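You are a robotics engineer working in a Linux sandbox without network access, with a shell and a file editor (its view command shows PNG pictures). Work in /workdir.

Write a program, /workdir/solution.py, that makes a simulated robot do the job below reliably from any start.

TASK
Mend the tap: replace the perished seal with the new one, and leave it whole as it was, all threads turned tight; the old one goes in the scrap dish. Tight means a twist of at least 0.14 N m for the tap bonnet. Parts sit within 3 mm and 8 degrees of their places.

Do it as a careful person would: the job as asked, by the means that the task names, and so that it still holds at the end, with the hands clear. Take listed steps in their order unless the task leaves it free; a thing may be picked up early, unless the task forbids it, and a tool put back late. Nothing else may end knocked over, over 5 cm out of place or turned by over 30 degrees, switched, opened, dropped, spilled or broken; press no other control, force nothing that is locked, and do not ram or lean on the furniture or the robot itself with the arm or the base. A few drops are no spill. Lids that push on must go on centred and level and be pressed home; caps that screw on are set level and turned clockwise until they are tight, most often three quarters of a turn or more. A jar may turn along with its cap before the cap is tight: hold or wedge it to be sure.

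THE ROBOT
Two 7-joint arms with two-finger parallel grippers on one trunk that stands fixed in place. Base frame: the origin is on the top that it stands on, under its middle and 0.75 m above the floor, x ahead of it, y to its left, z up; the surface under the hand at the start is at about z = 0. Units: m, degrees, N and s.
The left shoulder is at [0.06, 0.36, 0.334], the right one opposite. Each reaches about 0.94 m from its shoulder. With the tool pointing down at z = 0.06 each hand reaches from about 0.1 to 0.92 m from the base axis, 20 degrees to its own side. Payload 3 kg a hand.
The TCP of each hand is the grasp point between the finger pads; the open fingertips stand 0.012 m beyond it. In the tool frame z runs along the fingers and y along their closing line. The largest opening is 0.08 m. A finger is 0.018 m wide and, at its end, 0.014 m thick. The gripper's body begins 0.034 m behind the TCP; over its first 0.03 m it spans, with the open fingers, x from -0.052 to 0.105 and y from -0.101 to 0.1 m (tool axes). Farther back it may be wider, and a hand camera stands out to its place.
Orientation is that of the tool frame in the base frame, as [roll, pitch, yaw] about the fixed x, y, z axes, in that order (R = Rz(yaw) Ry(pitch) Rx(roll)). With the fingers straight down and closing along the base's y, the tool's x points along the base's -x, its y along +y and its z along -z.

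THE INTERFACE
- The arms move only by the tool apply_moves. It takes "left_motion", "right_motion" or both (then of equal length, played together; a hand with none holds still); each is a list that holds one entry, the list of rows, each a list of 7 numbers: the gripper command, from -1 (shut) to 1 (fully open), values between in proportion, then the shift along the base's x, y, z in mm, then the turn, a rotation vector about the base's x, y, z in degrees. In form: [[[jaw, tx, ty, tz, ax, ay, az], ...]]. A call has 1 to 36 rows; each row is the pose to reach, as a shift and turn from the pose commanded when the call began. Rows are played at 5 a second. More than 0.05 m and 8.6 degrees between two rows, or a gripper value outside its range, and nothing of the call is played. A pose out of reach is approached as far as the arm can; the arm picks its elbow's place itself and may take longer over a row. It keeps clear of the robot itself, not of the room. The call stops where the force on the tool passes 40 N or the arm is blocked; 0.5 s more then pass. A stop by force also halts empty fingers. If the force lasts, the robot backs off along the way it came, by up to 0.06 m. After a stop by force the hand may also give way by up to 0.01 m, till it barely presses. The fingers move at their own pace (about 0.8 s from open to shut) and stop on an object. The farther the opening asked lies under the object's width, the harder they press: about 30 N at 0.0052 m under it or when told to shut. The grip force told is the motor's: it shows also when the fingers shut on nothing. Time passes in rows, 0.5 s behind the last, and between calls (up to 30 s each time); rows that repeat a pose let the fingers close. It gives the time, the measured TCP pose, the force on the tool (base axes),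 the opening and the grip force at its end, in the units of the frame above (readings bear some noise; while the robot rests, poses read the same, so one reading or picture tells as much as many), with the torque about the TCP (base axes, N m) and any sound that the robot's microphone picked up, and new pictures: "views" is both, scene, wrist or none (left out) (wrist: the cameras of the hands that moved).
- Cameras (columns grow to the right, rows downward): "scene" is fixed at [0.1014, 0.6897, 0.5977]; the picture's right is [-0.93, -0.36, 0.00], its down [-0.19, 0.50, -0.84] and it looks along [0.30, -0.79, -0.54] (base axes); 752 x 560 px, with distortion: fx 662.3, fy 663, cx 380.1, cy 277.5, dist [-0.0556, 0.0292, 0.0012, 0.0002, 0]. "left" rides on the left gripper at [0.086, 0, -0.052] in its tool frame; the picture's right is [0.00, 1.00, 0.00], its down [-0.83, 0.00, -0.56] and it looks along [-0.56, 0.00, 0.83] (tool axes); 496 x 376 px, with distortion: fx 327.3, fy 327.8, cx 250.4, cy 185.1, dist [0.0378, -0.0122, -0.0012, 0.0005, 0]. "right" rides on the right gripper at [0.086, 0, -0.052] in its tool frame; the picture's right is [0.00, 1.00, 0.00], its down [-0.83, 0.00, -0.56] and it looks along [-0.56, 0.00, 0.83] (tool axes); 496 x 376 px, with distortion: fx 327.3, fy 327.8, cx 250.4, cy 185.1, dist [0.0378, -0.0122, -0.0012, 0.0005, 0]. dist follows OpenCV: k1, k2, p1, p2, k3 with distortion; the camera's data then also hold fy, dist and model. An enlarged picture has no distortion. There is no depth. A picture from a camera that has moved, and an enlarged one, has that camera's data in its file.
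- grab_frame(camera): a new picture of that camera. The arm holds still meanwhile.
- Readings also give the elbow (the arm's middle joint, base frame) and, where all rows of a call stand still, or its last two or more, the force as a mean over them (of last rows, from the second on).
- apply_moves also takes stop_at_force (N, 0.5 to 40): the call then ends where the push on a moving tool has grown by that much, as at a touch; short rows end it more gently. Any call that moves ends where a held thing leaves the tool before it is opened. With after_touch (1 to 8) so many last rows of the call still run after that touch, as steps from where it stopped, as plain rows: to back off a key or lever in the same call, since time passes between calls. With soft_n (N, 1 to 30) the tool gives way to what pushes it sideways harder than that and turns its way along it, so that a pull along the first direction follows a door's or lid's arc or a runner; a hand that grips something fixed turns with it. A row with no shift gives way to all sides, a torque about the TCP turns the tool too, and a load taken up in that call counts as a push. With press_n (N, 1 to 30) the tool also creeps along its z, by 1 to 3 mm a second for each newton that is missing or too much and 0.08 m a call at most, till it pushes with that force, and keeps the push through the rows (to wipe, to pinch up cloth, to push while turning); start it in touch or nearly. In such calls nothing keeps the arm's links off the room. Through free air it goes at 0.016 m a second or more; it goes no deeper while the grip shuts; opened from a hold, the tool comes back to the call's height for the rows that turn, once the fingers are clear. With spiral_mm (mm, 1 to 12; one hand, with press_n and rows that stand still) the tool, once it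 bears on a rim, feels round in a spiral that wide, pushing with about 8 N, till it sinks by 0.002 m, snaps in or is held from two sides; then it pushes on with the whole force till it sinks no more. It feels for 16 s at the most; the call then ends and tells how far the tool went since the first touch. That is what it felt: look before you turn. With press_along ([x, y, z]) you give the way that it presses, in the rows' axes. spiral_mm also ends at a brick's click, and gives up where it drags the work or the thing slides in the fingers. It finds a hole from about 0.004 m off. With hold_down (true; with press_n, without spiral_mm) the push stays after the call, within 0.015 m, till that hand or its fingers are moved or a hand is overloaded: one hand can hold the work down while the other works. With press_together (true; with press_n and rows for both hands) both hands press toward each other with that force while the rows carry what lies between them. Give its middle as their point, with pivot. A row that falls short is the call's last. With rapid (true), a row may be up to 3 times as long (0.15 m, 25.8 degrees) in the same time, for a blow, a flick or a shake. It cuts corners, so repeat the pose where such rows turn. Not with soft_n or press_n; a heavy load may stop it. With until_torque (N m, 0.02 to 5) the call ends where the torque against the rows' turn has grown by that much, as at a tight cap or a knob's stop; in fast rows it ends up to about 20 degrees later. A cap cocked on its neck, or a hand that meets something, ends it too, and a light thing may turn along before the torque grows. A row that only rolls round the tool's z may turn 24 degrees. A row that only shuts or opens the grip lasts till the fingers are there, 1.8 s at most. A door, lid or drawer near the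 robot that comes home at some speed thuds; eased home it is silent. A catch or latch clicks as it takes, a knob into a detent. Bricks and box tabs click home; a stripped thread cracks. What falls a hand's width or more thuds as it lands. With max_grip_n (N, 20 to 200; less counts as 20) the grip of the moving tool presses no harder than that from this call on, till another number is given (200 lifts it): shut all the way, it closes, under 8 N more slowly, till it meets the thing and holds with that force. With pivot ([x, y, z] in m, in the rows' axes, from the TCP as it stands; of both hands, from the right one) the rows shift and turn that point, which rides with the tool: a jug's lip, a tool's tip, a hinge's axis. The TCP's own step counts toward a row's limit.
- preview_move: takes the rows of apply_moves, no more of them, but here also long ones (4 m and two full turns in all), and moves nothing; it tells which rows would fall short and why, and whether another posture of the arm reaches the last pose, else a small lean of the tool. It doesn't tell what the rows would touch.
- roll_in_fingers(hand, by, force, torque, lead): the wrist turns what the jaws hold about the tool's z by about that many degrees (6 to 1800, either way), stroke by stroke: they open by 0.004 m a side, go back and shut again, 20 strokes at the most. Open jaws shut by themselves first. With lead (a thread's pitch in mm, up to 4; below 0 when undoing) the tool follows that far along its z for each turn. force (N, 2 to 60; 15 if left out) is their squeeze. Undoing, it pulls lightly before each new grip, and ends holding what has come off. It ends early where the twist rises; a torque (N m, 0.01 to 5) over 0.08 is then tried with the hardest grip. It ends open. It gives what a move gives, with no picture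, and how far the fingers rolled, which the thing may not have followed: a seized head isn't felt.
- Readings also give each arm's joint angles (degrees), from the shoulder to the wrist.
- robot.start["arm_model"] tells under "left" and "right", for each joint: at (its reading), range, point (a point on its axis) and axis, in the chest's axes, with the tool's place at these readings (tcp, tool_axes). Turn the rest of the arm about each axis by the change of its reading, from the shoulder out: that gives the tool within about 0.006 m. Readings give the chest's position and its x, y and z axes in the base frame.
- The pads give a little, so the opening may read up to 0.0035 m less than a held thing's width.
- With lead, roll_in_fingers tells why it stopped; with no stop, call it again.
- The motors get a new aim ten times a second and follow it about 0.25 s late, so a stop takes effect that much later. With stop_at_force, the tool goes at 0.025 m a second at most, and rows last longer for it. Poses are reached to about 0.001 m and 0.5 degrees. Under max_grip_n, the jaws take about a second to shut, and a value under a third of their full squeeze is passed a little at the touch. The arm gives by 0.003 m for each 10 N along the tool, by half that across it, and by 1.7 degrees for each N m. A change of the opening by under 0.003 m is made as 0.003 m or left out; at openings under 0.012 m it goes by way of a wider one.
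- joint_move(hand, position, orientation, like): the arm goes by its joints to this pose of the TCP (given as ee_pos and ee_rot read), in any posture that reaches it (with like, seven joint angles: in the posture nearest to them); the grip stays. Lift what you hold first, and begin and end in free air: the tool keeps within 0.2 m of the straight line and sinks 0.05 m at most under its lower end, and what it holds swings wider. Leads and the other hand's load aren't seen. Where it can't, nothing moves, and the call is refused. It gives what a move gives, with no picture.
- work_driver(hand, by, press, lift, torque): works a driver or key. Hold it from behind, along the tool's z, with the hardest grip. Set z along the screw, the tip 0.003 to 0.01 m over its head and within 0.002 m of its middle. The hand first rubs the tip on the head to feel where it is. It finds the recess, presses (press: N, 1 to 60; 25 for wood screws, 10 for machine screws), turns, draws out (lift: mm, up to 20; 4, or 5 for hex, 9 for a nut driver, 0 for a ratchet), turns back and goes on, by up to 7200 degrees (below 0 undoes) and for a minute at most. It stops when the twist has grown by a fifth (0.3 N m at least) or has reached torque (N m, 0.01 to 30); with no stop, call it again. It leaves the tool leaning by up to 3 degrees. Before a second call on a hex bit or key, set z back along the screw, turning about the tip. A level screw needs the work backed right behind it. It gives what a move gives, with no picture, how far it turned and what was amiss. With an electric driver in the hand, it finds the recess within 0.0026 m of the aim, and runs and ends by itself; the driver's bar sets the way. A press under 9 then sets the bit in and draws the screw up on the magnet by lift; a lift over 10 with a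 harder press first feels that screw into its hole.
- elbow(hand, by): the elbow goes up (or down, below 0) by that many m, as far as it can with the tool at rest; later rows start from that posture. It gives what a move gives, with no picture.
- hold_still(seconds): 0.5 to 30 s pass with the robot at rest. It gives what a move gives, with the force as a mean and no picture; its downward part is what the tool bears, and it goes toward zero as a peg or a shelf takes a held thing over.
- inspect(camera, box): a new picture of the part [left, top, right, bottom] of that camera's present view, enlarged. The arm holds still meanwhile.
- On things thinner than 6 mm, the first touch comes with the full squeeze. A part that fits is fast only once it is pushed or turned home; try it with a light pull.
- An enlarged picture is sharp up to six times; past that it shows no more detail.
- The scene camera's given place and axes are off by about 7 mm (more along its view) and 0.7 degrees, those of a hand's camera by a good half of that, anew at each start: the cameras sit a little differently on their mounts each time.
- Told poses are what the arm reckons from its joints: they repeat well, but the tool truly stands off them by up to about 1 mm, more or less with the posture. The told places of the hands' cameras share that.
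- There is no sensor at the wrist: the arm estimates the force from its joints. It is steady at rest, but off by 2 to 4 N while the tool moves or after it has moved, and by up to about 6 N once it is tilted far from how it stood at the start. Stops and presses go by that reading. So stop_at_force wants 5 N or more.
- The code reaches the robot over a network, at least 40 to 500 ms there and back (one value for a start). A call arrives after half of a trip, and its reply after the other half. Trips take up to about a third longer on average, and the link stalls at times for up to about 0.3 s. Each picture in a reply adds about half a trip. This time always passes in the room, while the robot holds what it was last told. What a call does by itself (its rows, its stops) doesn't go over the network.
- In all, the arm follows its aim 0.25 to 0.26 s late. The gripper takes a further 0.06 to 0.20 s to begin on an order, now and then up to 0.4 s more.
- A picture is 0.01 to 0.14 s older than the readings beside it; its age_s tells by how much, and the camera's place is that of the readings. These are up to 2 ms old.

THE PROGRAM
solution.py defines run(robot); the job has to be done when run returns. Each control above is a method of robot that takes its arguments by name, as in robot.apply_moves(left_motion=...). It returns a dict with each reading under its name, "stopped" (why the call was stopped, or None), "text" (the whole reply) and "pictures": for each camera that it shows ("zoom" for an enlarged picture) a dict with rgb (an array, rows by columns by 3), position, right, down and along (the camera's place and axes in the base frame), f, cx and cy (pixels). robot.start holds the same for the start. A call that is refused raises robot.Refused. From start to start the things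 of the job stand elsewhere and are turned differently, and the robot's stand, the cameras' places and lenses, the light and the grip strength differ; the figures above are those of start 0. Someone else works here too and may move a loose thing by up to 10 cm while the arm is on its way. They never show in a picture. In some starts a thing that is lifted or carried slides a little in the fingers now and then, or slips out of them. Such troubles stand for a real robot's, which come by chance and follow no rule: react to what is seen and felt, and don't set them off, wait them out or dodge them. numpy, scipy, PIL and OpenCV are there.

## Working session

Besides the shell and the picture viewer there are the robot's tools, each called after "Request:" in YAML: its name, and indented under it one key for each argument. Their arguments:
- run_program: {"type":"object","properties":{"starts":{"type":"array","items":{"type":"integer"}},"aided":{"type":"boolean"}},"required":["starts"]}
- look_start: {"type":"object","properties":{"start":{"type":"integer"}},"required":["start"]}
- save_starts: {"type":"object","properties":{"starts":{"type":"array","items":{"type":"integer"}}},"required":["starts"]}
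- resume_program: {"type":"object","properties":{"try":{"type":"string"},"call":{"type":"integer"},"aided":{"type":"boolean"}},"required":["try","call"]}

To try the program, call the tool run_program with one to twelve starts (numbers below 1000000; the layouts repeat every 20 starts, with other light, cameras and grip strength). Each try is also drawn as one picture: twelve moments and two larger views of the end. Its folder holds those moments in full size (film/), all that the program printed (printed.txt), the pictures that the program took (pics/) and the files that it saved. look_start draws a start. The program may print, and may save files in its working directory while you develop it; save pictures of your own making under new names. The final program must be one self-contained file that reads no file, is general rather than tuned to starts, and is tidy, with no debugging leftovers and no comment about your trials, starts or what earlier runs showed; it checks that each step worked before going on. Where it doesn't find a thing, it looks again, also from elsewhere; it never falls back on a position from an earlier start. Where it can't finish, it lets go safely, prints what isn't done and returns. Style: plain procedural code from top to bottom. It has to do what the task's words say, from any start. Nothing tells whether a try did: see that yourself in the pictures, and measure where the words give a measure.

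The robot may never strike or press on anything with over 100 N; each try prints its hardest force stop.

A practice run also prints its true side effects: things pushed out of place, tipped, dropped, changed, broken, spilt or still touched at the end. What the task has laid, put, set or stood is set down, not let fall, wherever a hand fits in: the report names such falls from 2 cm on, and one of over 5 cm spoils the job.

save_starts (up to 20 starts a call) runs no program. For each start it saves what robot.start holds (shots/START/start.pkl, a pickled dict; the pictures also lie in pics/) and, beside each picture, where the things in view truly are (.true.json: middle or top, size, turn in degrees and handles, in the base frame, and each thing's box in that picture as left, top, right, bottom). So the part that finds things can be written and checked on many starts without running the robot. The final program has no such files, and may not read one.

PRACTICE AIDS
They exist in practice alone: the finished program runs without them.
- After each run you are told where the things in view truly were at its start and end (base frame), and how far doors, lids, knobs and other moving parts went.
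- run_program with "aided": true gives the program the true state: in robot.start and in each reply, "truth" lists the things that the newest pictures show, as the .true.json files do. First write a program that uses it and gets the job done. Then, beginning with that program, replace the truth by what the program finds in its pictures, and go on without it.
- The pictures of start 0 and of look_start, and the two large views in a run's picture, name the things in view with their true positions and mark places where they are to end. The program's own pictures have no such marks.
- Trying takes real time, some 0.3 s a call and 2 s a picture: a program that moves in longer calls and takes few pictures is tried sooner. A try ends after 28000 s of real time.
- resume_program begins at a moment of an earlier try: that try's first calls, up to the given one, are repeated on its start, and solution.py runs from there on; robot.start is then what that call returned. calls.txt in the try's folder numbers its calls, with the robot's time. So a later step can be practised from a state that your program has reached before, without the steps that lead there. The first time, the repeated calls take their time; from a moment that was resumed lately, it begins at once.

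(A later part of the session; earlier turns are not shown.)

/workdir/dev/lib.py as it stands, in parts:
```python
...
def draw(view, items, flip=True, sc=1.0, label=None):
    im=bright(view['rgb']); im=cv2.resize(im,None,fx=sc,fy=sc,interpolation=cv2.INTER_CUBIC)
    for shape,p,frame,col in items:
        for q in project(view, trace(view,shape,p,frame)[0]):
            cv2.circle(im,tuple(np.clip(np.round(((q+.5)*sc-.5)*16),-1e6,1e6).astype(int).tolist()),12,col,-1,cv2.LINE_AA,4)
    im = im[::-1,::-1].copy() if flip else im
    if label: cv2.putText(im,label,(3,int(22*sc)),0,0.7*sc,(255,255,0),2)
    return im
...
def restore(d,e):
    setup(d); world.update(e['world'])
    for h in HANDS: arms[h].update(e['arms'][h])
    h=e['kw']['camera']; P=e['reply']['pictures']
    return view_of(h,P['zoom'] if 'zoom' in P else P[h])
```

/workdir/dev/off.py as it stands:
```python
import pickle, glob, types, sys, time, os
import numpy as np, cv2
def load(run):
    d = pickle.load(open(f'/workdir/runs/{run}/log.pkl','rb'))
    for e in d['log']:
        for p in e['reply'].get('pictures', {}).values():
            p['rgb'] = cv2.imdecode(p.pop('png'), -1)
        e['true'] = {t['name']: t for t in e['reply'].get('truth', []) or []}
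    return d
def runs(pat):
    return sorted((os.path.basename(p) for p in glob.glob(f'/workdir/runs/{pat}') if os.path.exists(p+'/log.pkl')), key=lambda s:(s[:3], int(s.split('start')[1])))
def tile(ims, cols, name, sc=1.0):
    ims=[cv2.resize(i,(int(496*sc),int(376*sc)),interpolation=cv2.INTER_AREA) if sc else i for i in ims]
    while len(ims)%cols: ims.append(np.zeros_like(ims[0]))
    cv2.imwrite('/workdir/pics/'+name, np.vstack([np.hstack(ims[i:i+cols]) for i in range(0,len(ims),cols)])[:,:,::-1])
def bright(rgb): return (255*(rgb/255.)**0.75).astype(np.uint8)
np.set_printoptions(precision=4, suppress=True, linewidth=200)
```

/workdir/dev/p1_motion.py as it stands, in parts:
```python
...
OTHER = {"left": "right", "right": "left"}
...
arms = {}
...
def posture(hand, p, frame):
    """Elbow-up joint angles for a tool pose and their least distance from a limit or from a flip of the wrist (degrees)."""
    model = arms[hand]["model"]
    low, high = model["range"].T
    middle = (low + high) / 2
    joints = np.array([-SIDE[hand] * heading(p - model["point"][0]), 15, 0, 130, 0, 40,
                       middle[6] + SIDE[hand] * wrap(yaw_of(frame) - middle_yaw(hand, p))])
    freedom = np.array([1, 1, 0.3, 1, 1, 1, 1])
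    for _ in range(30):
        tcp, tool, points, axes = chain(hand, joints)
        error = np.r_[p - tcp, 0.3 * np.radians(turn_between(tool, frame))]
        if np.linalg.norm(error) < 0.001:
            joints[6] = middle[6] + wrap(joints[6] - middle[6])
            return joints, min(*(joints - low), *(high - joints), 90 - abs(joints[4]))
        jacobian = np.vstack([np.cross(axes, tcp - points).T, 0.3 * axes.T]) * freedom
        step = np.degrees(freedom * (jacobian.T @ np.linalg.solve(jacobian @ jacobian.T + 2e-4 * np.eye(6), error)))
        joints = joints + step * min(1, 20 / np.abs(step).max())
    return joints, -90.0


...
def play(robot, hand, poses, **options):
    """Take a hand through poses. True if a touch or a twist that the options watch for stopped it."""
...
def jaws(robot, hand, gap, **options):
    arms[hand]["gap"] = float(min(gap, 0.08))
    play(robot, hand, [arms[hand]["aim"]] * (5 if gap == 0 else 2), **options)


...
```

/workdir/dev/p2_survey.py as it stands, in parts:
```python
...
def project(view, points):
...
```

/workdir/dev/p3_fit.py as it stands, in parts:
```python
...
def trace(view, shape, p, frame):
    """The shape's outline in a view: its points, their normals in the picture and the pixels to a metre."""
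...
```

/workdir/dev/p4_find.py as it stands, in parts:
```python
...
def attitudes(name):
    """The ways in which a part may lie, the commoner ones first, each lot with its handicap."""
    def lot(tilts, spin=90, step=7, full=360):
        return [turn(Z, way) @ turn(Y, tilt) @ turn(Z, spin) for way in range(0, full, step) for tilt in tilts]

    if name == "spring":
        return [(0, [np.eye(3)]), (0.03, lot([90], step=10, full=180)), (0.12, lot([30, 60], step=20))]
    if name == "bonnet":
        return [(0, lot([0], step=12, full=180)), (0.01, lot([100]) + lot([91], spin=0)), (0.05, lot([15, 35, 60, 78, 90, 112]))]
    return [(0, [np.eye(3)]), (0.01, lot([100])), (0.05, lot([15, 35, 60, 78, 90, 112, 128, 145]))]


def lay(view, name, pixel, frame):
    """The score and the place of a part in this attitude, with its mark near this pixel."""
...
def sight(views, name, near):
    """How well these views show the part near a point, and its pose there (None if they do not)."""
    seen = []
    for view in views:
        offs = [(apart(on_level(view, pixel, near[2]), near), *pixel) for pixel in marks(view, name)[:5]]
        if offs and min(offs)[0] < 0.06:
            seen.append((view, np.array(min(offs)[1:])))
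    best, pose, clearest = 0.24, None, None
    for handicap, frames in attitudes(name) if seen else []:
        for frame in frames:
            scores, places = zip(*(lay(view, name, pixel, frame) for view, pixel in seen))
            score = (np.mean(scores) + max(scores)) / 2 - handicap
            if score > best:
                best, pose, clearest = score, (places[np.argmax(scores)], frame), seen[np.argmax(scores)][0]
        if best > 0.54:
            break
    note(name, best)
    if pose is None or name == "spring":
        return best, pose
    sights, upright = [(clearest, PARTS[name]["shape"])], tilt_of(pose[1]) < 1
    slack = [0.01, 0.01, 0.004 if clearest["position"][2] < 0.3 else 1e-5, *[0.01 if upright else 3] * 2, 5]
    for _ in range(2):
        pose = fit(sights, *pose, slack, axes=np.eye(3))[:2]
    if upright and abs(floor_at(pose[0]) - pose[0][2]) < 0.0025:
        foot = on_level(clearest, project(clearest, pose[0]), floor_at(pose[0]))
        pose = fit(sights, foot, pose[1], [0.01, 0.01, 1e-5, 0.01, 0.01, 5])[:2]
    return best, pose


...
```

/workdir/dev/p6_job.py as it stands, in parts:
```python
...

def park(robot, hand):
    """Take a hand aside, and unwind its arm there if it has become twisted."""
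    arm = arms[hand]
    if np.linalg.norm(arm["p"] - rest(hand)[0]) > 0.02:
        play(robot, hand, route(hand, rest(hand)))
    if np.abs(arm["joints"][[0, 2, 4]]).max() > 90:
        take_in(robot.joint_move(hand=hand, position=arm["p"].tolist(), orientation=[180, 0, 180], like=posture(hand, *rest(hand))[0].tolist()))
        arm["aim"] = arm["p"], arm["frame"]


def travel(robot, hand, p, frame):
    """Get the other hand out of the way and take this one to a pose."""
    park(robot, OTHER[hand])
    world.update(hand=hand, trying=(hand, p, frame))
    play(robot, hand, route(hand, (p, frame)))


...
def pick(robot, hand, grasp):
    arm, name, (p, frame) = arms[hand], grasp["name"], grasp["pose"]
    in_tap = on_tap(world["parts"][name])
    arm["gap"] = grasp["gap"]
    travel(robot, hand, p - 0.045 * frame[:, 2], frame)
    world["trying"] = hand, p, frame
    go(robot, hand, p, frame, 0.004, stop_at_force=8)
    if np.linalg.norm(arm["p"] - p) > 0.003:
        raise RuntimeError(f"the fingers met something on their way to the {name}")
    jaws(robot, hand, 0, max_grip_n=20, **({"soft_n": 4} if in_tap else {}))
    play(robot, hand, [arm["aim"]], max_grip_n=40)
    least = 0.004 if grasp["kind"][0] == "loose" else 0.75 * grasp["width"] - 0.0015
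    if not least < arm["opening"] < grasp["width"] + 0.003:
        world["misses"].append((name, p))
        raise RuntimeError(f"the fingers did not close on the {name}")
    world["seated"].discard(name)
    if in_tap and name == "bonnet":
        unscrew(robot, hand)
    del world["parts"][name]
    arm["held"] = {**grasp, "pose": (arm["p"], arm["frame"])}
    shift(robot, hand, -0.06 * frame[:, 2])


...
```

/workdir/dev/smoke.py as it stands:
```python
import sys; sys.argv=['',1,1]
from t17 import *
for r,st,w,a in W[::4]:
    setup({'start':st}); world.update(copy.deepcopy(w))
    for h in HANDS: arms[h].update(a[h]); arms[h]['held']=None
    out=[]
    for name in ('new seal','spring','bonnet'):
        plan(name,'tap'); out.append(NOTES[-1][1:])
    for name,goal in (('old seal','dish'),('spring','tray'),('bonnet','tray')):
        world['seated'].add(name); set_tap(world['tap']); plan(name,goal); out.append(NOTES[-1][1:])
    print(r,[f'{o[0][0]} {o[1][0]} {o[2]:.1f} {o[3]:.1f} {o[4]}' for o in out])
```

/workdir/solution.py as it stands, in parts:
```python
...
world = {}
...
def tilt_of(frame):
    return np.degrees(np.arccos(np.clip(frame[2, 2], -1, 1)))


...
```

```bash
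cd /workdir; grep -B9 -A7 "hold 0.35" runs/028_start8/trace.txt | cut -c1-190; grep -B3 -A3 "stretched" runs/028_start10/trace.txt | cut -c1-220;  grep -B2 "out of reach\|passed its" runs/028_start9/trace.txt | cut -c1-220; grep "zoom" runs/028_start13/trace.txt | cut -d' ' -f1,2 | tr '\n' ' ' | cut -c1-600;  grep -A30 "FAULT spring" runs/028_start11/trace.txt | grep zoom | cut -d' ' -f1,2 | tr '\n' ' '
```

```text
#199 578s bring/pick/travel l [0.4054, 0.175, 0.1097] [-179.8, -0.1, 2.5] F [-1.0, 0.0, 0.7] Tz -0.02 o 0.0245 0.0 j [132, -7, -108, 157, -19, 22, -136] 
#200 582s bring/pick/go l [0.4059, 0.1754, 0.0648] [-179.8, -0.1, 2.5] F [-1.1, -0.3, 1.5] Tz 0.07 o 0.0245 0.1 j [145, -21, -128, 153, -52, 22, -112] 
#201 584s bring/pick/jaws l [0.4059, 0.1753, 0.0647] [-179.8, -0.1, 2.5] F [-0.9, -0.3, 1.4] Tz 0.07 o 0.0086 20.7 j [145, -21, -128, 153, -52, 22, -112] 
#202 586s bring/pick l [0.4059, 0.1753, 0.0647] [-179.8, -0.1, 2.5] F [-1.0, -0.3, 1.5] Tz 0.06 o 0.0086 21.2 j [145, -21, -128, 153, -52, 22, -112] 
#203 588s bring/pick/shift/go l [0.4053, 0.1751, 0.1247] [-179.6, 0.3, 2.5] F [-0.6, 0.5, -0.1] Tz -0.14 o 0.0079 28.9 j [112, -14, -90, 156, -31, 28, -128] 
#204 592s bring/put/put/travel l [0.3009, -0.0047, 0.2211] [-179.9, 0.2, 72.8] F [-1.5, -0.6, 0.5] Tz -0.01 o 0.0079 28.8 j [100, -12, -44, 147, -12, 43, -42] 
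#205 bring/put/put/insert/zoom inspect left
   n tap 0.51 [0.17 0.83]
#206 bring/put/put/insert/check_hold/zoom inspect left
   n hold 0.35 [ 0.33 -0.19  9.99]
#207 595s bring/put/put/insert/go l [0.3011, -0.0047, 0.1983] [-179.9, 0.3, 72.8] F [-1.3, -0.2, 1.2] Tz -0.08 o 0.0079 28.9 j [101, -9, -45, 148, -10, 38, -44] 
#208 601s bring/put/put/insert/go l [0.301, -0.0041, 0.1679] [-179.9, 0.2, 72.7] F [-1.9, 0.4, 0.4] Tz 0.01 o 0.0079 29.4 j [102, -3, -46, 149, -4, 33, -48] STOP
   n insert 0 0 [-0.    0.21 10.91]
#209 603s bring/put/put/insert/shift/go l [0.3013, -0.0046, 0.203] [-179.9, -0.2, 72.8] F [-1.0, -0.3, 0.0] Tz -0.18 o 0.0079 29.1 j [99, -9, -44, 148, -10, 40, -43] 
#210 bring/put/put/insert/check_hold/zoom inspect left
   n hold 0.44 [-0.5  -0.21 10.61]
#211 604s bring/put/put/insert/go l [0.3019, -0.0024, 0.2077] [-179.9, -0.2, 72.8] F [-1.8, 0.2, 0.0] Tz -0.12 o 0.0079 29.1 j [99, -10, -43, 148, -11, 40, -43] 
#131 362s bring/pick/jaws l [0.333, -0.1447, 0.0211] [179.7, -50.0, 125.8] F [-0.6, -0.6, 0.8] Tz -0.11 o 0.0059 19.8 j [38, 72, 38, 62, -25, 106, 20] 
#132 363s bring/pick l [0.333, -0.1446, 0.0211] [179.7, -50.0, 125.8] F [-0.4, -0.4, 0.7] Tz -0.1 o 0.0056 37.5 j [38, 72, 38, 62, -26, 106, 20] 
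#133 366s bring/pick/shift/go l [0.356, -0.1783, 0.0568] [179.7, -49.9, 125.8] F [-1.4, -2.5, -0.4] Tz -0.26 o 0.0056 36.8 j [51, 84, 34, 26, -25, 123, 13] 
   ! ['left hand out of reach, approached as far as the arm can: row 7 (row 7: the arm is stretched; short by 0.006 m and 0.0 degrees)']
Trouble: the left hand did not get through
#134 368s bring/let_go/shift/go l [0.356, -0.1784, 0.0966] [179.8, -50.0, 125.8] F [-2.0, -1.3, -2.3] Tz -0.29 o 0.0056 37.0 j [49, 76, 30, 36, -20, 121, 14] 
#135 373s bring/let_go/put/put/travel l [0.2936, -0.2109, 0.0665] [-180.0, -50.1, -174.5] F [-1.1, -1.4, 0.4] Tz -0.09 o 0.0056 37.2 j [28, 56, 36, 91, 15, 67, 52] 
#9 get_bearings/look_at/zoom #11 bring/look_at/zoom #59 bring/seek/zoom #60 bring/seek/zoom #61 bring/seek/candidates/zoom #62 bring/seek/candidates/zoom #63 bring/seek/candidates/zoom #64 bring/seek/candidates/zoom #65 bring/seek/candidates/zoom #66 bring/seek/candidates/zoom #67 bring/seek/candidates/zoom #68 bring/seek/candidates/zoom #69 bring/seek/candidates/zoom #70 bring/seek/candidates/zoom #71 bring/seek/candidates/zoom #72 bring/seek/candidates/zoom #73 bring/seek/candidates/zoom #74 bring/seek/candidates/zoom #77 bring/look_at/zoom #90 bring/look_at/zoom #92 bring/look_at/zoom #105 
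#70 bring/seek/zoom #75 bring/seek/candidates/zoom #76 bring/seek/zoom #77 bring/seek/zoom #78 bring/seek/zoom #79 bring/seek/zoom #80 bring/seek/zoom #81 bring/seek/zoom #82 bring/seek/zoom #83 bring/seek/zoom #84 bring/seek/zoom #85 bring/seek/zoom #86 bring/seek/candidates/zoom #87 bring/seek/zoom 
```

```bash
cd /workdir; python - <<'EOF'
import glob,re,collections
out=[]
for f in sorted(glob.glob('runs/02[268]_*/trace.txt')):
    L=[l for l in open(f) if l.startswith('#') and ' o ' in l]
    for i,l in enumerate(L):
        if re.search(r'bring/pick(/apply_moves)? [lr] ',l):
            g=[re.search(r' o (\S+) (\S+)',x).groups() for x in L[i-1:i+2]]
            out.append((f[5:16],l.split()[0],g))
print(len(out))
for o in out:
    if float(o[2][1][1])<33 or float(o[2][2][1])<33: print(o)
EOF
grep -n "^#20[0-3]" runs/028_start8/trace.txt | cut -c1-30; sed -n 199,204p runs/028_start8/calls.txt | cut -c1-200
```

```text
139
('022_start0/', '#15', [('0.0086', '20.8'), ('0.0086', '20.0'), ('0.0086', '20.6')])
('022_start0/', '#62', [('0.013', '18.1'), ('0.013', '18.6'), ('0.013', '18.4')])
('022_start0/', '#81', [('0.0061', '18.5'), ('0.0057', '29.7'), ('0.0057', '30.8')])
('022_start0/', '#97', [('0.0061', '21.6'), ('0.0061', '21.0'), ('0.0061', '20.8')])
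('022_start0/', '#112', [('0.0132', '18.6'), ('0.0132', '18.4'), ('0.0132', '18.6')])
('022_start0/', '#127', [('0.0086', '20.8'), ('0.0086', '20.9'), ('0.0086', '20.9')])
('022_start1/', '#15', [('0.0087', '20.7'), ('0.0087', '20.3'), ('0.0087', '20.2')])
('022_start1/', '#65', [('0.0133', '19.3'), ('0.0133', '19.0'), ('0.0133', '19.4')])
('022_start1/', '#93', [('0.0061', '18.5'), ('0.0061', '17.9'), ('0.0061', '18.1')])
('022_start1/', '#109', [('0.0061', '18.6'), ('0.0061', '18.5'), ('0.0061', '18.8')])
('022_start1/', '#125', [('0.0', '12.4'), ('0.0', '11.6'), ('0.016', '0.1')])
('022_start1/', '#149', [('0.0131', '19.4'), ('0.0131', '20.2'), ('0.0131', '19.7')])
('022_start1/', '#164', [('0.0087', '19.8'), ('0.0087', '19.5'), ('0.0207', '0.0')])
('022_start1/', '#181', [('0.0087', '16.3'), ('0.0087', '16.4'), ('0.0087', '16.8')])
('022_start17', '#15', [('0.0086', '20.7'), ('0.0086', '20.9'), ('0.0086', '20.6')])
('022_start17', '#65', [('0.0132', '18.3'), ('0.0132', '18.7'), ('0.0132', '18.4')])
('022_start17', '#80', [('0.0061', '21.1'), ('0.0061', '21.2'), ('0.0061', '21.1')])
('022_start17', '#95', [('0.0061', '21.5'), ('0.0061', '21.3'), ('0.0061', '21.8')])
('022_start17', '#110', [('0.0132', '19.1'), ('0.0132', '19.3'), ('0.0132', '18.9')])
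('022_start18', '#15', [('0.0085', '25.5'), ('0.0085', '24.4'), ('0.0085', '24.9')])
('022_start18', '#123', [('0.0087', '18.9'), ('0.0087', '18.5'), ('0.0087', '18.9')])
('022_start19', '#15', [('0.0087', '20.6'), ('0.0087', '20.4'), ('0.0087', '20.0')])
('022_start19', '#62', [('0.0133', '18.7'), ('0.0133', '19.0'), ('0.0133', '19.5')])
('022_start19', '#78', [('0.0061', '21.2'), ('0.0061', '20.8'), ('0.0061', '21.2')])
('022_start19', '#95', [('0.006', '20.9'), ('0.006', '20.4'), ('0.006', '21.1')])
('022_start19', '#112', [('0.0133', '18.2'), ('0.0133', '18.9'), ('0.0133', '18.7')])
('022_start19', '#128', [('0.0089', '17.2'), ('0.0085', '28.7'), ('0.0085', '29.7')])
('026_start16', '#15', [('0.0088', '22.2'), ('0.0088', '22.1'), ('0.0088', '21.5')])
('026_start16', '#65', [('0.0132', '19.3'), ('0.0132', '19.4'), ('0.0132', '19.2')])
('026_start16', '#84', [('0.0059', '21.2'), ('0.0059', '20.8'), ('0.0059', '21.2')])
('026_start16', '#99', [('0.0062', '18.9'), ('0.0059', '30.8'), ('0.0059', '31.0')])
('026_start16', '#114', [('0.0132', '18.5'), ('0.0132', '31.0'), ('0.0132', '31.4')])
('026_start16', '#129', [('0.0088', '22.2'), ('0.0088', '21.8'), ('0.0207', '0.1')])
('026_start16', '#146', [('0.0088', '21.0'), ('0.0088', '21.3'), ('0.0088', '20.4')])
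('026_start17', '#15', [('0.0086', '17.1'), ('0.0086', '28.9'), ('0.0086', '28.7')])
('026_start17', '#65', [('0.0132', '18.4'), ('0.0132', '18.8'), ('0.0252', '0.2')])
('026_start17', '#75', [('0.0132', '18.5'), ('0.0132', '18.9'), ('0.0132', '18.6')])
('026_start17', '#90', [('0.0061', '20.7'), ('0.0061', '20.6'), ('0.0061', '21.0')])
('026_start17', '#105', [('0.0061', '21.4'), ('0.0061', '21.9'), ('0.0061', '22.1')])
('026_start17', '#120', [('0.0132', '19.5'), ('0.0132', '19.6'), ('0.0132', '19.8')])
('026_start17', '#139', [('0.0132', '18.0'), ('0.0128', '28.8'), ('0.0128', '29.0')])
('026_start17', '#154', [('0.0086', '20.7'), ('0.0086', '20.5'), ('0.0086', '20.7')])
('026_start2/', '#15', [('0.0086', '21.1'), ('0.0086', '20.9'), ('0.0086', '20.7')])
('026_start2/', '#63', [('0.013', '21.0'), ('0.013', '20.9'), ('0.0252', '0.1')])
('026_start2/', '#75', [('0.013', '20.9'), ('0.013', '20.7'), ('0.0252', '0.0')])
('026_start2/', '#85', [('0.013', '20.1'), ('0.013', '20.4'), ('0.013', '20.1')])
('026_start2/', '#101', [('0.0063', '18.7'), ('0.0063', '18.4'), ('0.0063', '18.7')])
('026_start2/', '#117', [('0.0063', '22.0'), ('0.0063', '22.0'), ('0.0063', '22.2')])
('026_start2/', '#132', [('0.0063', '21.8'), ('0.0063', '21.4'), ('0.0063', '21.8')])
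('026_start2/', '#147', [('0.0132', '19.0'), ('0.0132', '19.5'), ('0.0132', '19.7')])
('026_start2/', '#162', [('0.0086', '21.5'), ('0.0086', '21.8'), ('0.0086', '21.1')])
('026_start3/', '#15', [('0.0088', '21.0'), ('0.0088', '21.5'), ('0.0088', '21.5')])
('026_start3/', '#62', [('0.0132', '18.5'), ('0.0132', '18.8'), ('0.0132', '18.7')])
('026_start3/', '#92', [('0.006', '20.5'), ('0.006', '20.1'), ('0.006', '20.2')])
('026_start3/', '#108', [('0.006', '19.8'), ('0.006', '19.2'), ('0.006', '19.1')])
('026_start3/', '#124', [('0.0132', '17.8'), ('0.013', '29.6'), ('0.013', '30.0')])
('026_start3/', '#139', [('0.0088', '21.7'), ('0.0088', '21.5'), ('0.0088', '21.8')])
('026_start4/', '#15', [('0.0087', '19.0'), ('0.0087', '19.2'), ('0.0087', '18.7')])
('026_start4/', '#62', [('0.0131', '15.6'), ('0.0129', '27.7'), ('0.0129', '26.7')])
('026_start4/', '#90', [('0.0063', '19.8'), ('0.0063', '19.7'), ('0.0063', '19.7')])
('026_start4/', '#106', [('0.0061', '21.0'), ('0.0061', '20.5'), ('0.0061', '20.6')])
('026_start4/', '#348', [('0.0135', '16.3'), ('0.0131', '26.8'), ('0.0253', '0.2')])
('026_start5/', '#15', [('0.0087', '18.6'), ('0.0087', '18.3'), ('0.0087', '17.7')])
('026_start5/', '#120', [('0.0133', '20.4'), ('0.013', '36.7'), ('0.0251', '0.1')])
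('026_start6/', '#15', [('0.0088', '18.0'), ('0.0088', '18.0'), ('0.0088', '18.4')])
('026_start6/', '#65', [('0.0129', '18.1'), ('0.0129', '18.0'), ('0.0129', '18.3')])
('026_start6/', '#80', [('0.0059', '23.2'), ('0.0059', '23.1'), ('0.0178', '0.1')])
('026_start6/', '#90', [('0.0059', '18.2'), ('0.0059', '18.5'), ('0.0059', '18.0')])
('026_start6/', '#106', [('0.0059', '19.5'), ('0.0059', '19.2'), ('0.0059', '19.6')])
('026_start6/', '#121', [('0.0133', '17.3'), ('0.0133', '17.6'), ('0.0133', '17.0')])
('026_start6/', '#138', [('0.0088', '18.1'), ('0.0088', '17.6'), ('0.0088', '18.2')])
('026_start7/', '#15', [('0.0086', '22.0'), ('0.0086', '22.1'), ('0.0086', '22.5')])
('026_start7/', '#62', [('0.0086', '22.3'), ('0.0086', '22.4'), ('0.0086', '22.1')])
('026_start7/', '#82', [('0.0086', '21.8'), ('0.0086', '22.3'), ('0.0086', '22.1')])
('026_start7/', '#98', [('0.0133', '19.3'), ('0.0133', '19.8'), ('0.0133', '20.0')])
('026_start7/', '#114', [('0.006', '19.2'), ('0.006', '19.4'), ('0.006', '19.4')])
('026_start7/', '#130', [('0.006', '20.9'), ('0.006', '21.4'), ('0.0179', '0.1')])
('026_start7/', '#147', [('0.006', '19.6'), ('0.0057', '31.9'), ('0.0057', '32.1')])
('026_start7/', '#163', [('0.0133', '19.9'), ('0.0133', '20.4'), ('0.0133', '20.1')])
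('026_start7/', '#179', [('0.0086', '21.9'), ('0.0086', '22.4'), ('0.0086', '22.5')])
('028_start10', '#15', [('0.0086', '17.1'), ('0.0086', '17.2'), ('0.0086', '17.3')])
('028_start10', '#78', [('0.0061', '19.1'), ('0.0061', '19.0'), ('0.0061', '19.8')])
('028_start10', '#200', [('0.0086', '19.6'), ('0.0086', '19.3'), ('0.0086', '19.0')])
('028_start11', '#15', [('0.0086', '20.4'), ('0.0086', '20.3'), ('0.0086', '20.0')])
('028_start11', '#62', [('0.0133', '18.6'), ('0.0133', '18.7'), ('0.0133', '19.1')])
('028_start11', '#126', [('0.006', '21.8'), ('0.006', '21.2'), ('0.006', '21.8')])
('028_start11', '#147', [('0.006', '17.4'), ('0.0057', '28.7'), ('0.0057', '28.8')])
('028_start11', '#164', [('0.006', '20.4'), ('0.006', '20.1'), ('0.006', '20.0')])
('028_start12', '#15', [('0.0087', '21.7'), ('0.0087', '22.0'), ('0.0087', '21.9')])
('028_start12', '#62', [('0.0132', '18.3'), ('0.013', '30.6'), ('0.013', '31.0')])
('028_start12', '#82', [('0.0059', '21.1'), ('0.0059', '20.4'), ('0.0059', '21.1')])
('028_start12', '#97', [('0.0062', '22.6'), ('0.0062', '22.3'), ('0.0062', '21.6')])
('028_start12', '#119', [('0.0181', '17.1'), ('0.0165', '30.8'), ('0.016', '31.3')])
('028_start12', '#134', [('0.0056', '20.3'), ('0.0056', '20.6'), ('0.0056', '20.1')])
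('028_start12', '#151', [('0.0062', '20.0'), ('0.0062', '20.1'), ('0.0062', '20.2')])
('028_start12', '#167', [('0.0132', '18.9'), ('0.0132', '19.1'), ('0.0132', '18.8')])
('028_start12', '#182', [('0.0132', '19.8'), ('0.0132', '19.5'), ('0.0132', '19.9')])
('028_start12', '#200', [('0.0087', '21.0'), ('0.0087', '20.5'), ('0.0087', '21.1')])
('028_start13', '#15', [('0.0086', '19.7'), ('0.0086', '20.2'), ('0.0086', '19.7')])
('028_start13', '#81', [('0.0133', '18.7'), ('0.0133', '18.7'), ('0.0133', '18.8')])
('028_start13', '#96', [('0.0062', '19.3'), ('0.0062', '19.3'), ('0.0062', '19.3')])
('028_start13', '#113', [('0.0062', '19.9'), ('0.0062', '20.0'), ('0.0062', '20.1')])
('028_start8/', '#15', [('0.0086', '21.1'), ('0.0086', '20.4'), ('0.0086', '20.5')])
('028_start8/', '#66', [('0.013', '19.0'), ('0.013', '19.7'), ('0.013', '19.9')])
('028_start8/', '#82', [('0.0061', '21.0'), ('0.0061', '20.8'), ('0.0061', '20.8')])
('028_start8/', '#98', [('0.0061', '18.0'), ('0.0058', '28.8'), ('0.0058', '29.5')])
('028_start8/', '#120', [('0.0158', '17.6'), ('0.0151', '28.7'), ('0.0151', '28.9')])
('028_start8/', '#136', [('0.0058', '17.6'), ('0.0054', '28.9'), ('0.0054', '28.9')])
('028_start8/', '#152', [('0.0061', '20.2'), ('0.0061', '20.1'), ('0.0061', '20.3')])
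('028_start8/', '#167', [('0.0133', '17.2'), ('0.013', '28.8'), ('0.013', '28.6')])
('028_start8/', '#186', [('0.0223', '17.2'), ('0.022', '28.0'), ('0.022', '28.3')])
('028_start8/', '#202', [('0.0086', '20.7'), ('0.0086', '21.2'), ('0.0079', '28.9')])
('028_start9/', '#15', [('0.0088', '20.6'), ('0.0088', '20.4'), ('0.0088', '20.3')])
('028_start9/', '#80', [('0.0132', '18.7'), ('0.013', '31.2'), ('0.013', '31.0')])
('028_start9/', '#100', [('0.006', '19.9'), ('0.006', '19.6'), ('0.006', '18.8')])
('028_start9/', '#116', [('0.006', '19.3'), ('0.006', '19.6'), ('0.006', '19.3')])
('028_start9/', '#135', [('0.0217', '18.7'), ('0.0217', '31.0'), ('0.0377', '0.0')])
('028_start9/', '#152', [('0.0115', '17.6'), ('0.0112', '30.7'), ('0.0112', '31.1')])
('028_start9/', '#225', [('0.0', '17.0'), ('0.0', '17.0'), ('0.016', '0.0')])
('028_start9/', '#253', [('0.0', '23.7'), ('0.0', '24.0'), ('0.016', '0.0')])
('028_start9/', '#298', [('0.0', '2.2'), ('0.0', '2.4'), ('0.016', '0.0')])
('028_start9/', '#328', [('0.0', '24.1'), ('0.0', '24.0'), ('0.016', '0.0')])
('028_start9/', '#556', [('0.0', '22.2'), ('0.0', '22.9'), ('0.016', '0.0')])
('028_start9/', '#724', [('0.0', '21.5'), ('0.0', '21.6'), ('0.016', '0.1')])
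273:#200 582s bring/pick/go l 
274:#201 584s bring/pick/jaws 
275:#202 586s bring/pick l [0.
276:#203 588s bring/pick/shift
199 577.8 s apply_moves
200 581.7 s apply_moves
201 584.4 s apply_moves
202 585.5 s apply_moves
203 587.8 s apply_moves
204 591.6 s apply_moves
```

```bash
cd /workdir; python - <<'EOF'
p='dev/p6_job.py'; s=open(p).read()
s=s.replace('''    jaws(robot, hand, 0, max_grip_n=20, **({"soft_n": 4} if in_tap else {}))
    play(robot, hand, [arm["aim"]], max_grip_n=40)
''','''    jaws(robot, hand, 0, max_grip_n=20 if name == "old seal" else 40, **({"soft_n": 4} if in_tap else {}))
''')
s=s.replace('''def park(robot, hand):''','''def twisted(hand):
    return np.abs(arms[hand]["joints"][[0, 2, 4]]).max() > 100


def park(robot, hand):''')
s=s.replace('''    if np.abs(arm["joints"][[0, 2, 4]]).max() > 90:''','''    if twisted(hand):''')
s=s.replace('''    park(robot, OTHER[hand])
''','''    park(robot, OTHER[hand])
    if twisted(hand) and not arms[hand]["held"]:
        park(robot, hand)
''')
open(p,'w').write(s)
p='dev/p1_motion.py'; s=open(p).read()
s=s.replace("90 - abs(joints[4]))","joints[3] - 30, 90 - abs(joints[4]))")
s=s.replace('''Elbow-up joint angles for a tool pose and their least distance from a limit or from a flip of the wrist (degrees).''','''Elbow-up joint angles for a tool pose, and how far they are from a limit, a stretched arm or a flip of the wrist.''')
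open(p,'w').write(s)
EOF
cd dev; export OMP_NUM_THREADS=1 OPENBLAS_NUM_THREADS=1; grep -A22 "FAULT new" ../runs/028_start13/trace.txt | grep "zoom\|wide" | cut -d' ' -f1,2 | tr '\n' ' '; python - <<'EOF'
from lib import *
ims=[]
for r,ns in (('028_start13',None),('028_start11',None)):
    d=load(r); P=[e for e in d['log'] if e['reply'].get('pictures')]
    if r.endswith('13'): es=P[-4:-1]+[e for e in P if e['n'] in(59,60)]
    else: es=[e for e in P if e['n'] in (70,75,76,77)]
    for e in es: ims.append(draw(restore(d,e),[],label=str(e['n'])))
tile(ims,3,'show.png',0.9)
EOF
```

```text
#122 bring/seek/zoom #125 bring/seek/survey/wide #126 bring/seek/survey/wide #127 bring/seek/zoom #128 bring/seek/zoom #132 bring/seek/survey/wide #133 bring/seek/survey/wide 
```

View /workdir/pics/show.png

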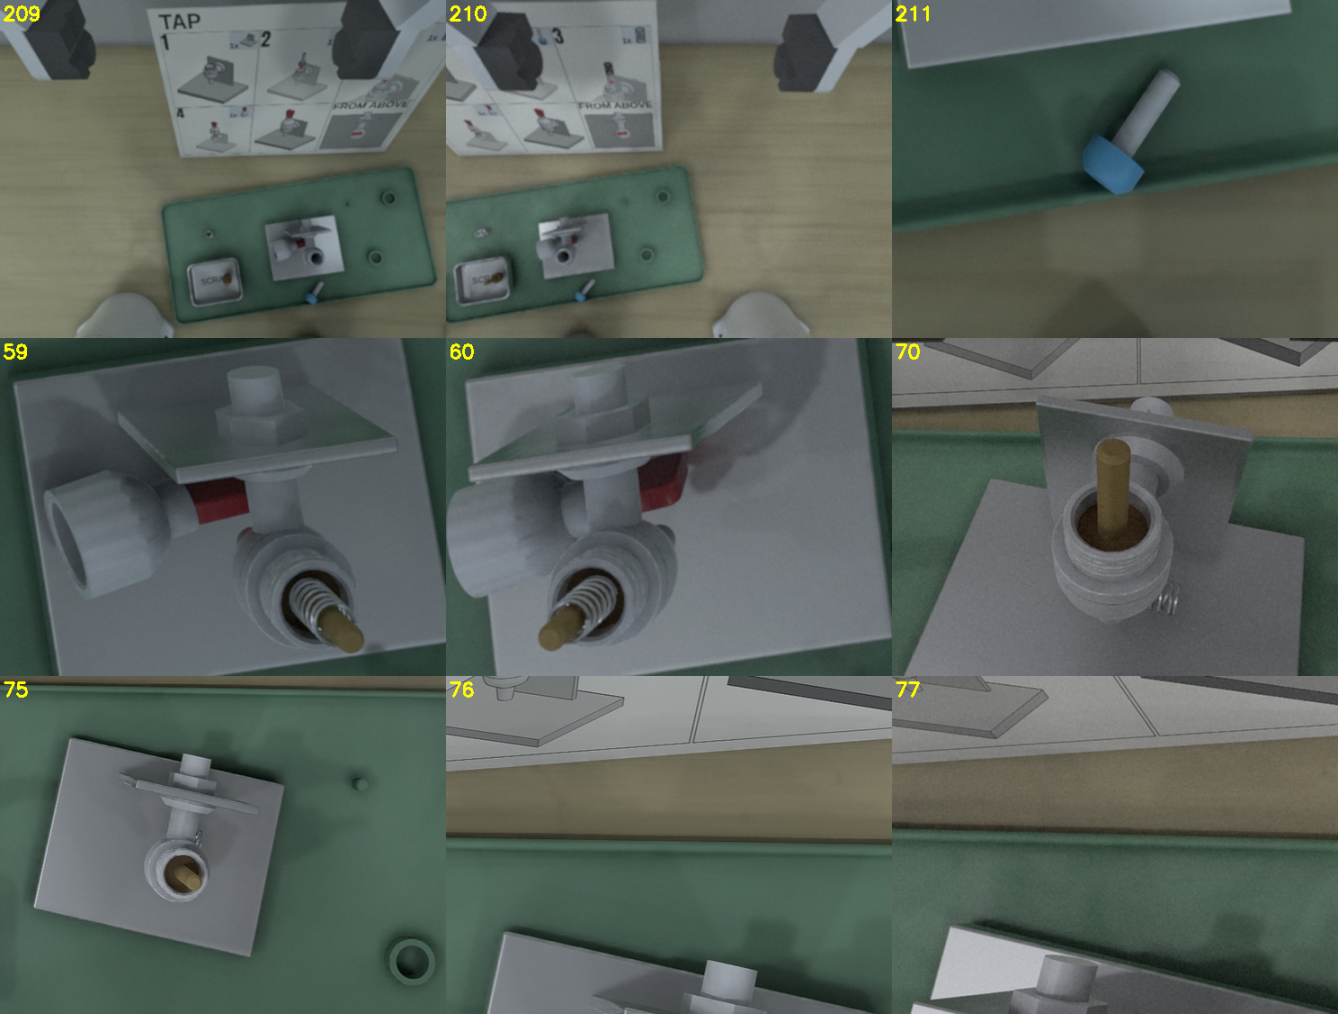

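```bash
cd /workdir/dev; export OMP_NUM_THREADS=1 OPENBLAS_NUM_THREADS=1; cat > t22.py <<'EOF'
from lib import *
for r in runs('028_*')+runs('017_start1*'):
    d=load(r); out=[]
    for e in d['log']:
        if e['who']=='bring/look_at/zoom' and 'tap spring' in e['true']:
            t=e['true']['tap spring']; c=np.array(t['centre']); v=restore(d,e); px=project(v,c); h,w=v['rgb'].shape[:2]
            if c[2]<.06 and abs(px[0]-w/2)<w*.2 and abs(px[1]-h/2)<h*.2:
                S=[max(lay(v,'spring',px,f)[0] for f in frames) for _,frames in attitudes('spring')]
                out.append(f"{t['tilt']}:"+'/'.join(str(round(100*s)) for s in S))
    print(r,out)
EOF
python t22.py
```

```text
028_start8 ['0:69/56/61', '0:68/59/56']
028_start9 ['90:56/63/56', '90:59/67/55', '90:60/66/55', '90:59/66/53', '90:56/66/58', '90:55/65/57', '90:56/63/58', '90:59/63/56', '90:58/64/55', '90:56/62/55', '90:57/63/54', '90:57/64/55']
028_start10 ['0:68/55/63', '0:70/59/65']
028_start11 []
028_start12 ['90:14/60/54', '0:66/56/54', '0:60/53/56']
028_start13 ['0:66/54/60']
017_start1 ['0:72/58/60', '0:66/58/59']
017_start10 ['0:64/54/55', '0:70/57/63']
017_start11 ['0:66/58/53', '0:66/56/60']
017_start12 ['0:69/60/55', '0:66/57/61']
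017_start13 ['0:70/57/65', '0:70/58/62']
017_start14 ['0:68/57/59', '0:71/59/61']
017_start15 ['0:70/58/65', '0:68/57/59']
```

```bash
cd /workdir; python - <<'EOF'
p='dev/p4_find.py'; s=open(p).read()
s=s.replace("[(0, [np.eye(3)]), (0.03, lot([90], step=10, full=180)), (0.12,","[(0, [np.eye(3), *lot([90], step=10, full=180)]), (0.12,")
s=s.replace('''            score = (np.mean(scores) + max(scores)) / 2 - handicap
''','''            tipped = name in world["parts"] and abs(tilt_of(frame) - tilt_of(world["parts"][name][1])) > 45
            score = (np.mean(scores) + max(scores)) / 2 - handicap - 0.03 * tipped
''')
open(p,'w').write(s)
EOF
cat > final.py <<'EOF'
"""Join the parts into solution.py without the development notes."""
import glob, re, ast, builtins
s = ''.join(open(f).read() for f in sorted(glob.glob('/workdir/dev/p[1-6]_*.py')))
s = ''.join(l for l in s.splitlines(True) if not re.match(r'\s*(note\(|chosen = )', l))
open('/workdir/solution.py', 'w').write(s)
tree = ast.parse(s)
loads = {n.id for n in ast.walk(tree) if isinstance(n, ast.Name) and isinstance(n.ctx, ast.Load)}
stores = {n.id for n in ast.walk(tree) if isinstance(n, ast.Name) and isinstance(n.ctx, ast.Store)} | {n.name for n in ast.walk(tree) if isinstance(n, (ast.FunctionDef, ast.ExceptHandler))} | {n.arg for n in ast.walk(tree) if isinstance(n, ast.arg)} | {(n.asname or n.name) for n in ast.walk(tree) if isinstance(n, ast.alias)}
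print('unused', stores - loads - {'run', '_', None}, 'undefined', loads - stores - set(dir(builtins)), 'lines', s.count('\n'), 'longest', max(map(len, s.splitlines())))
for f in tree.body:
    if isinstance(f, ast.FunctionDef):
        L = {n.id for n in ast.walk(f) if isinstance(n, ast.Name) and isinstance(n.ctx, ast.Load)}
        S = {n.id for n in ast.walk(f) if isinstance(n, ast.Name) and isinstance(n.ctx, ast.Store)} | {n.arg for n in ast.walk(f) if isinstance(n, ast.arg)}
        if S - L - {'_'}: print(f.name, 'unused', S - L - {'_'})
EOF
python final.py; cd dev; OMP_NUM_THREADS=1 python smoke.py | cut -c1-150
```

```text
unused set() undefined set() lines 1288 longest 144
plan unused {'place'}
017_start1 ['l straight 0.7 0.3 tap', 'r straight 0.4 0.1 tap', 'r straight 0.1 0.1 tap', 'r straight 0.2 0.2 dish', 'r straight 0.2 1.0 tray', 'r str
017_start8 ['l straight 1.0 0.2 tap', 'r straight 0.2 0.2 tap', 'l straight 0.7 0.2 tap', 'r straight 0.2 0.1 dish', 'r straight 0.3 0.6 tray', 'l str
017_start12 ['r straight 0.3 0.1 tap', 'r straight 0.4 0.1 tap', 'r straight 0.0 0.1 tap', 'r straight 0.1 0.2 dish', 'r straight 0.2 0.8 tray', 'r st
013_start0 ['l straight 0.7 0.2 tap', 'l straight 0.9 0.2 tap', 'l straight 1.0 0.2 tap', 'r straight 0.2 0.1 dish', 'r straight 0.3 1.7 tray', 'l str
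```

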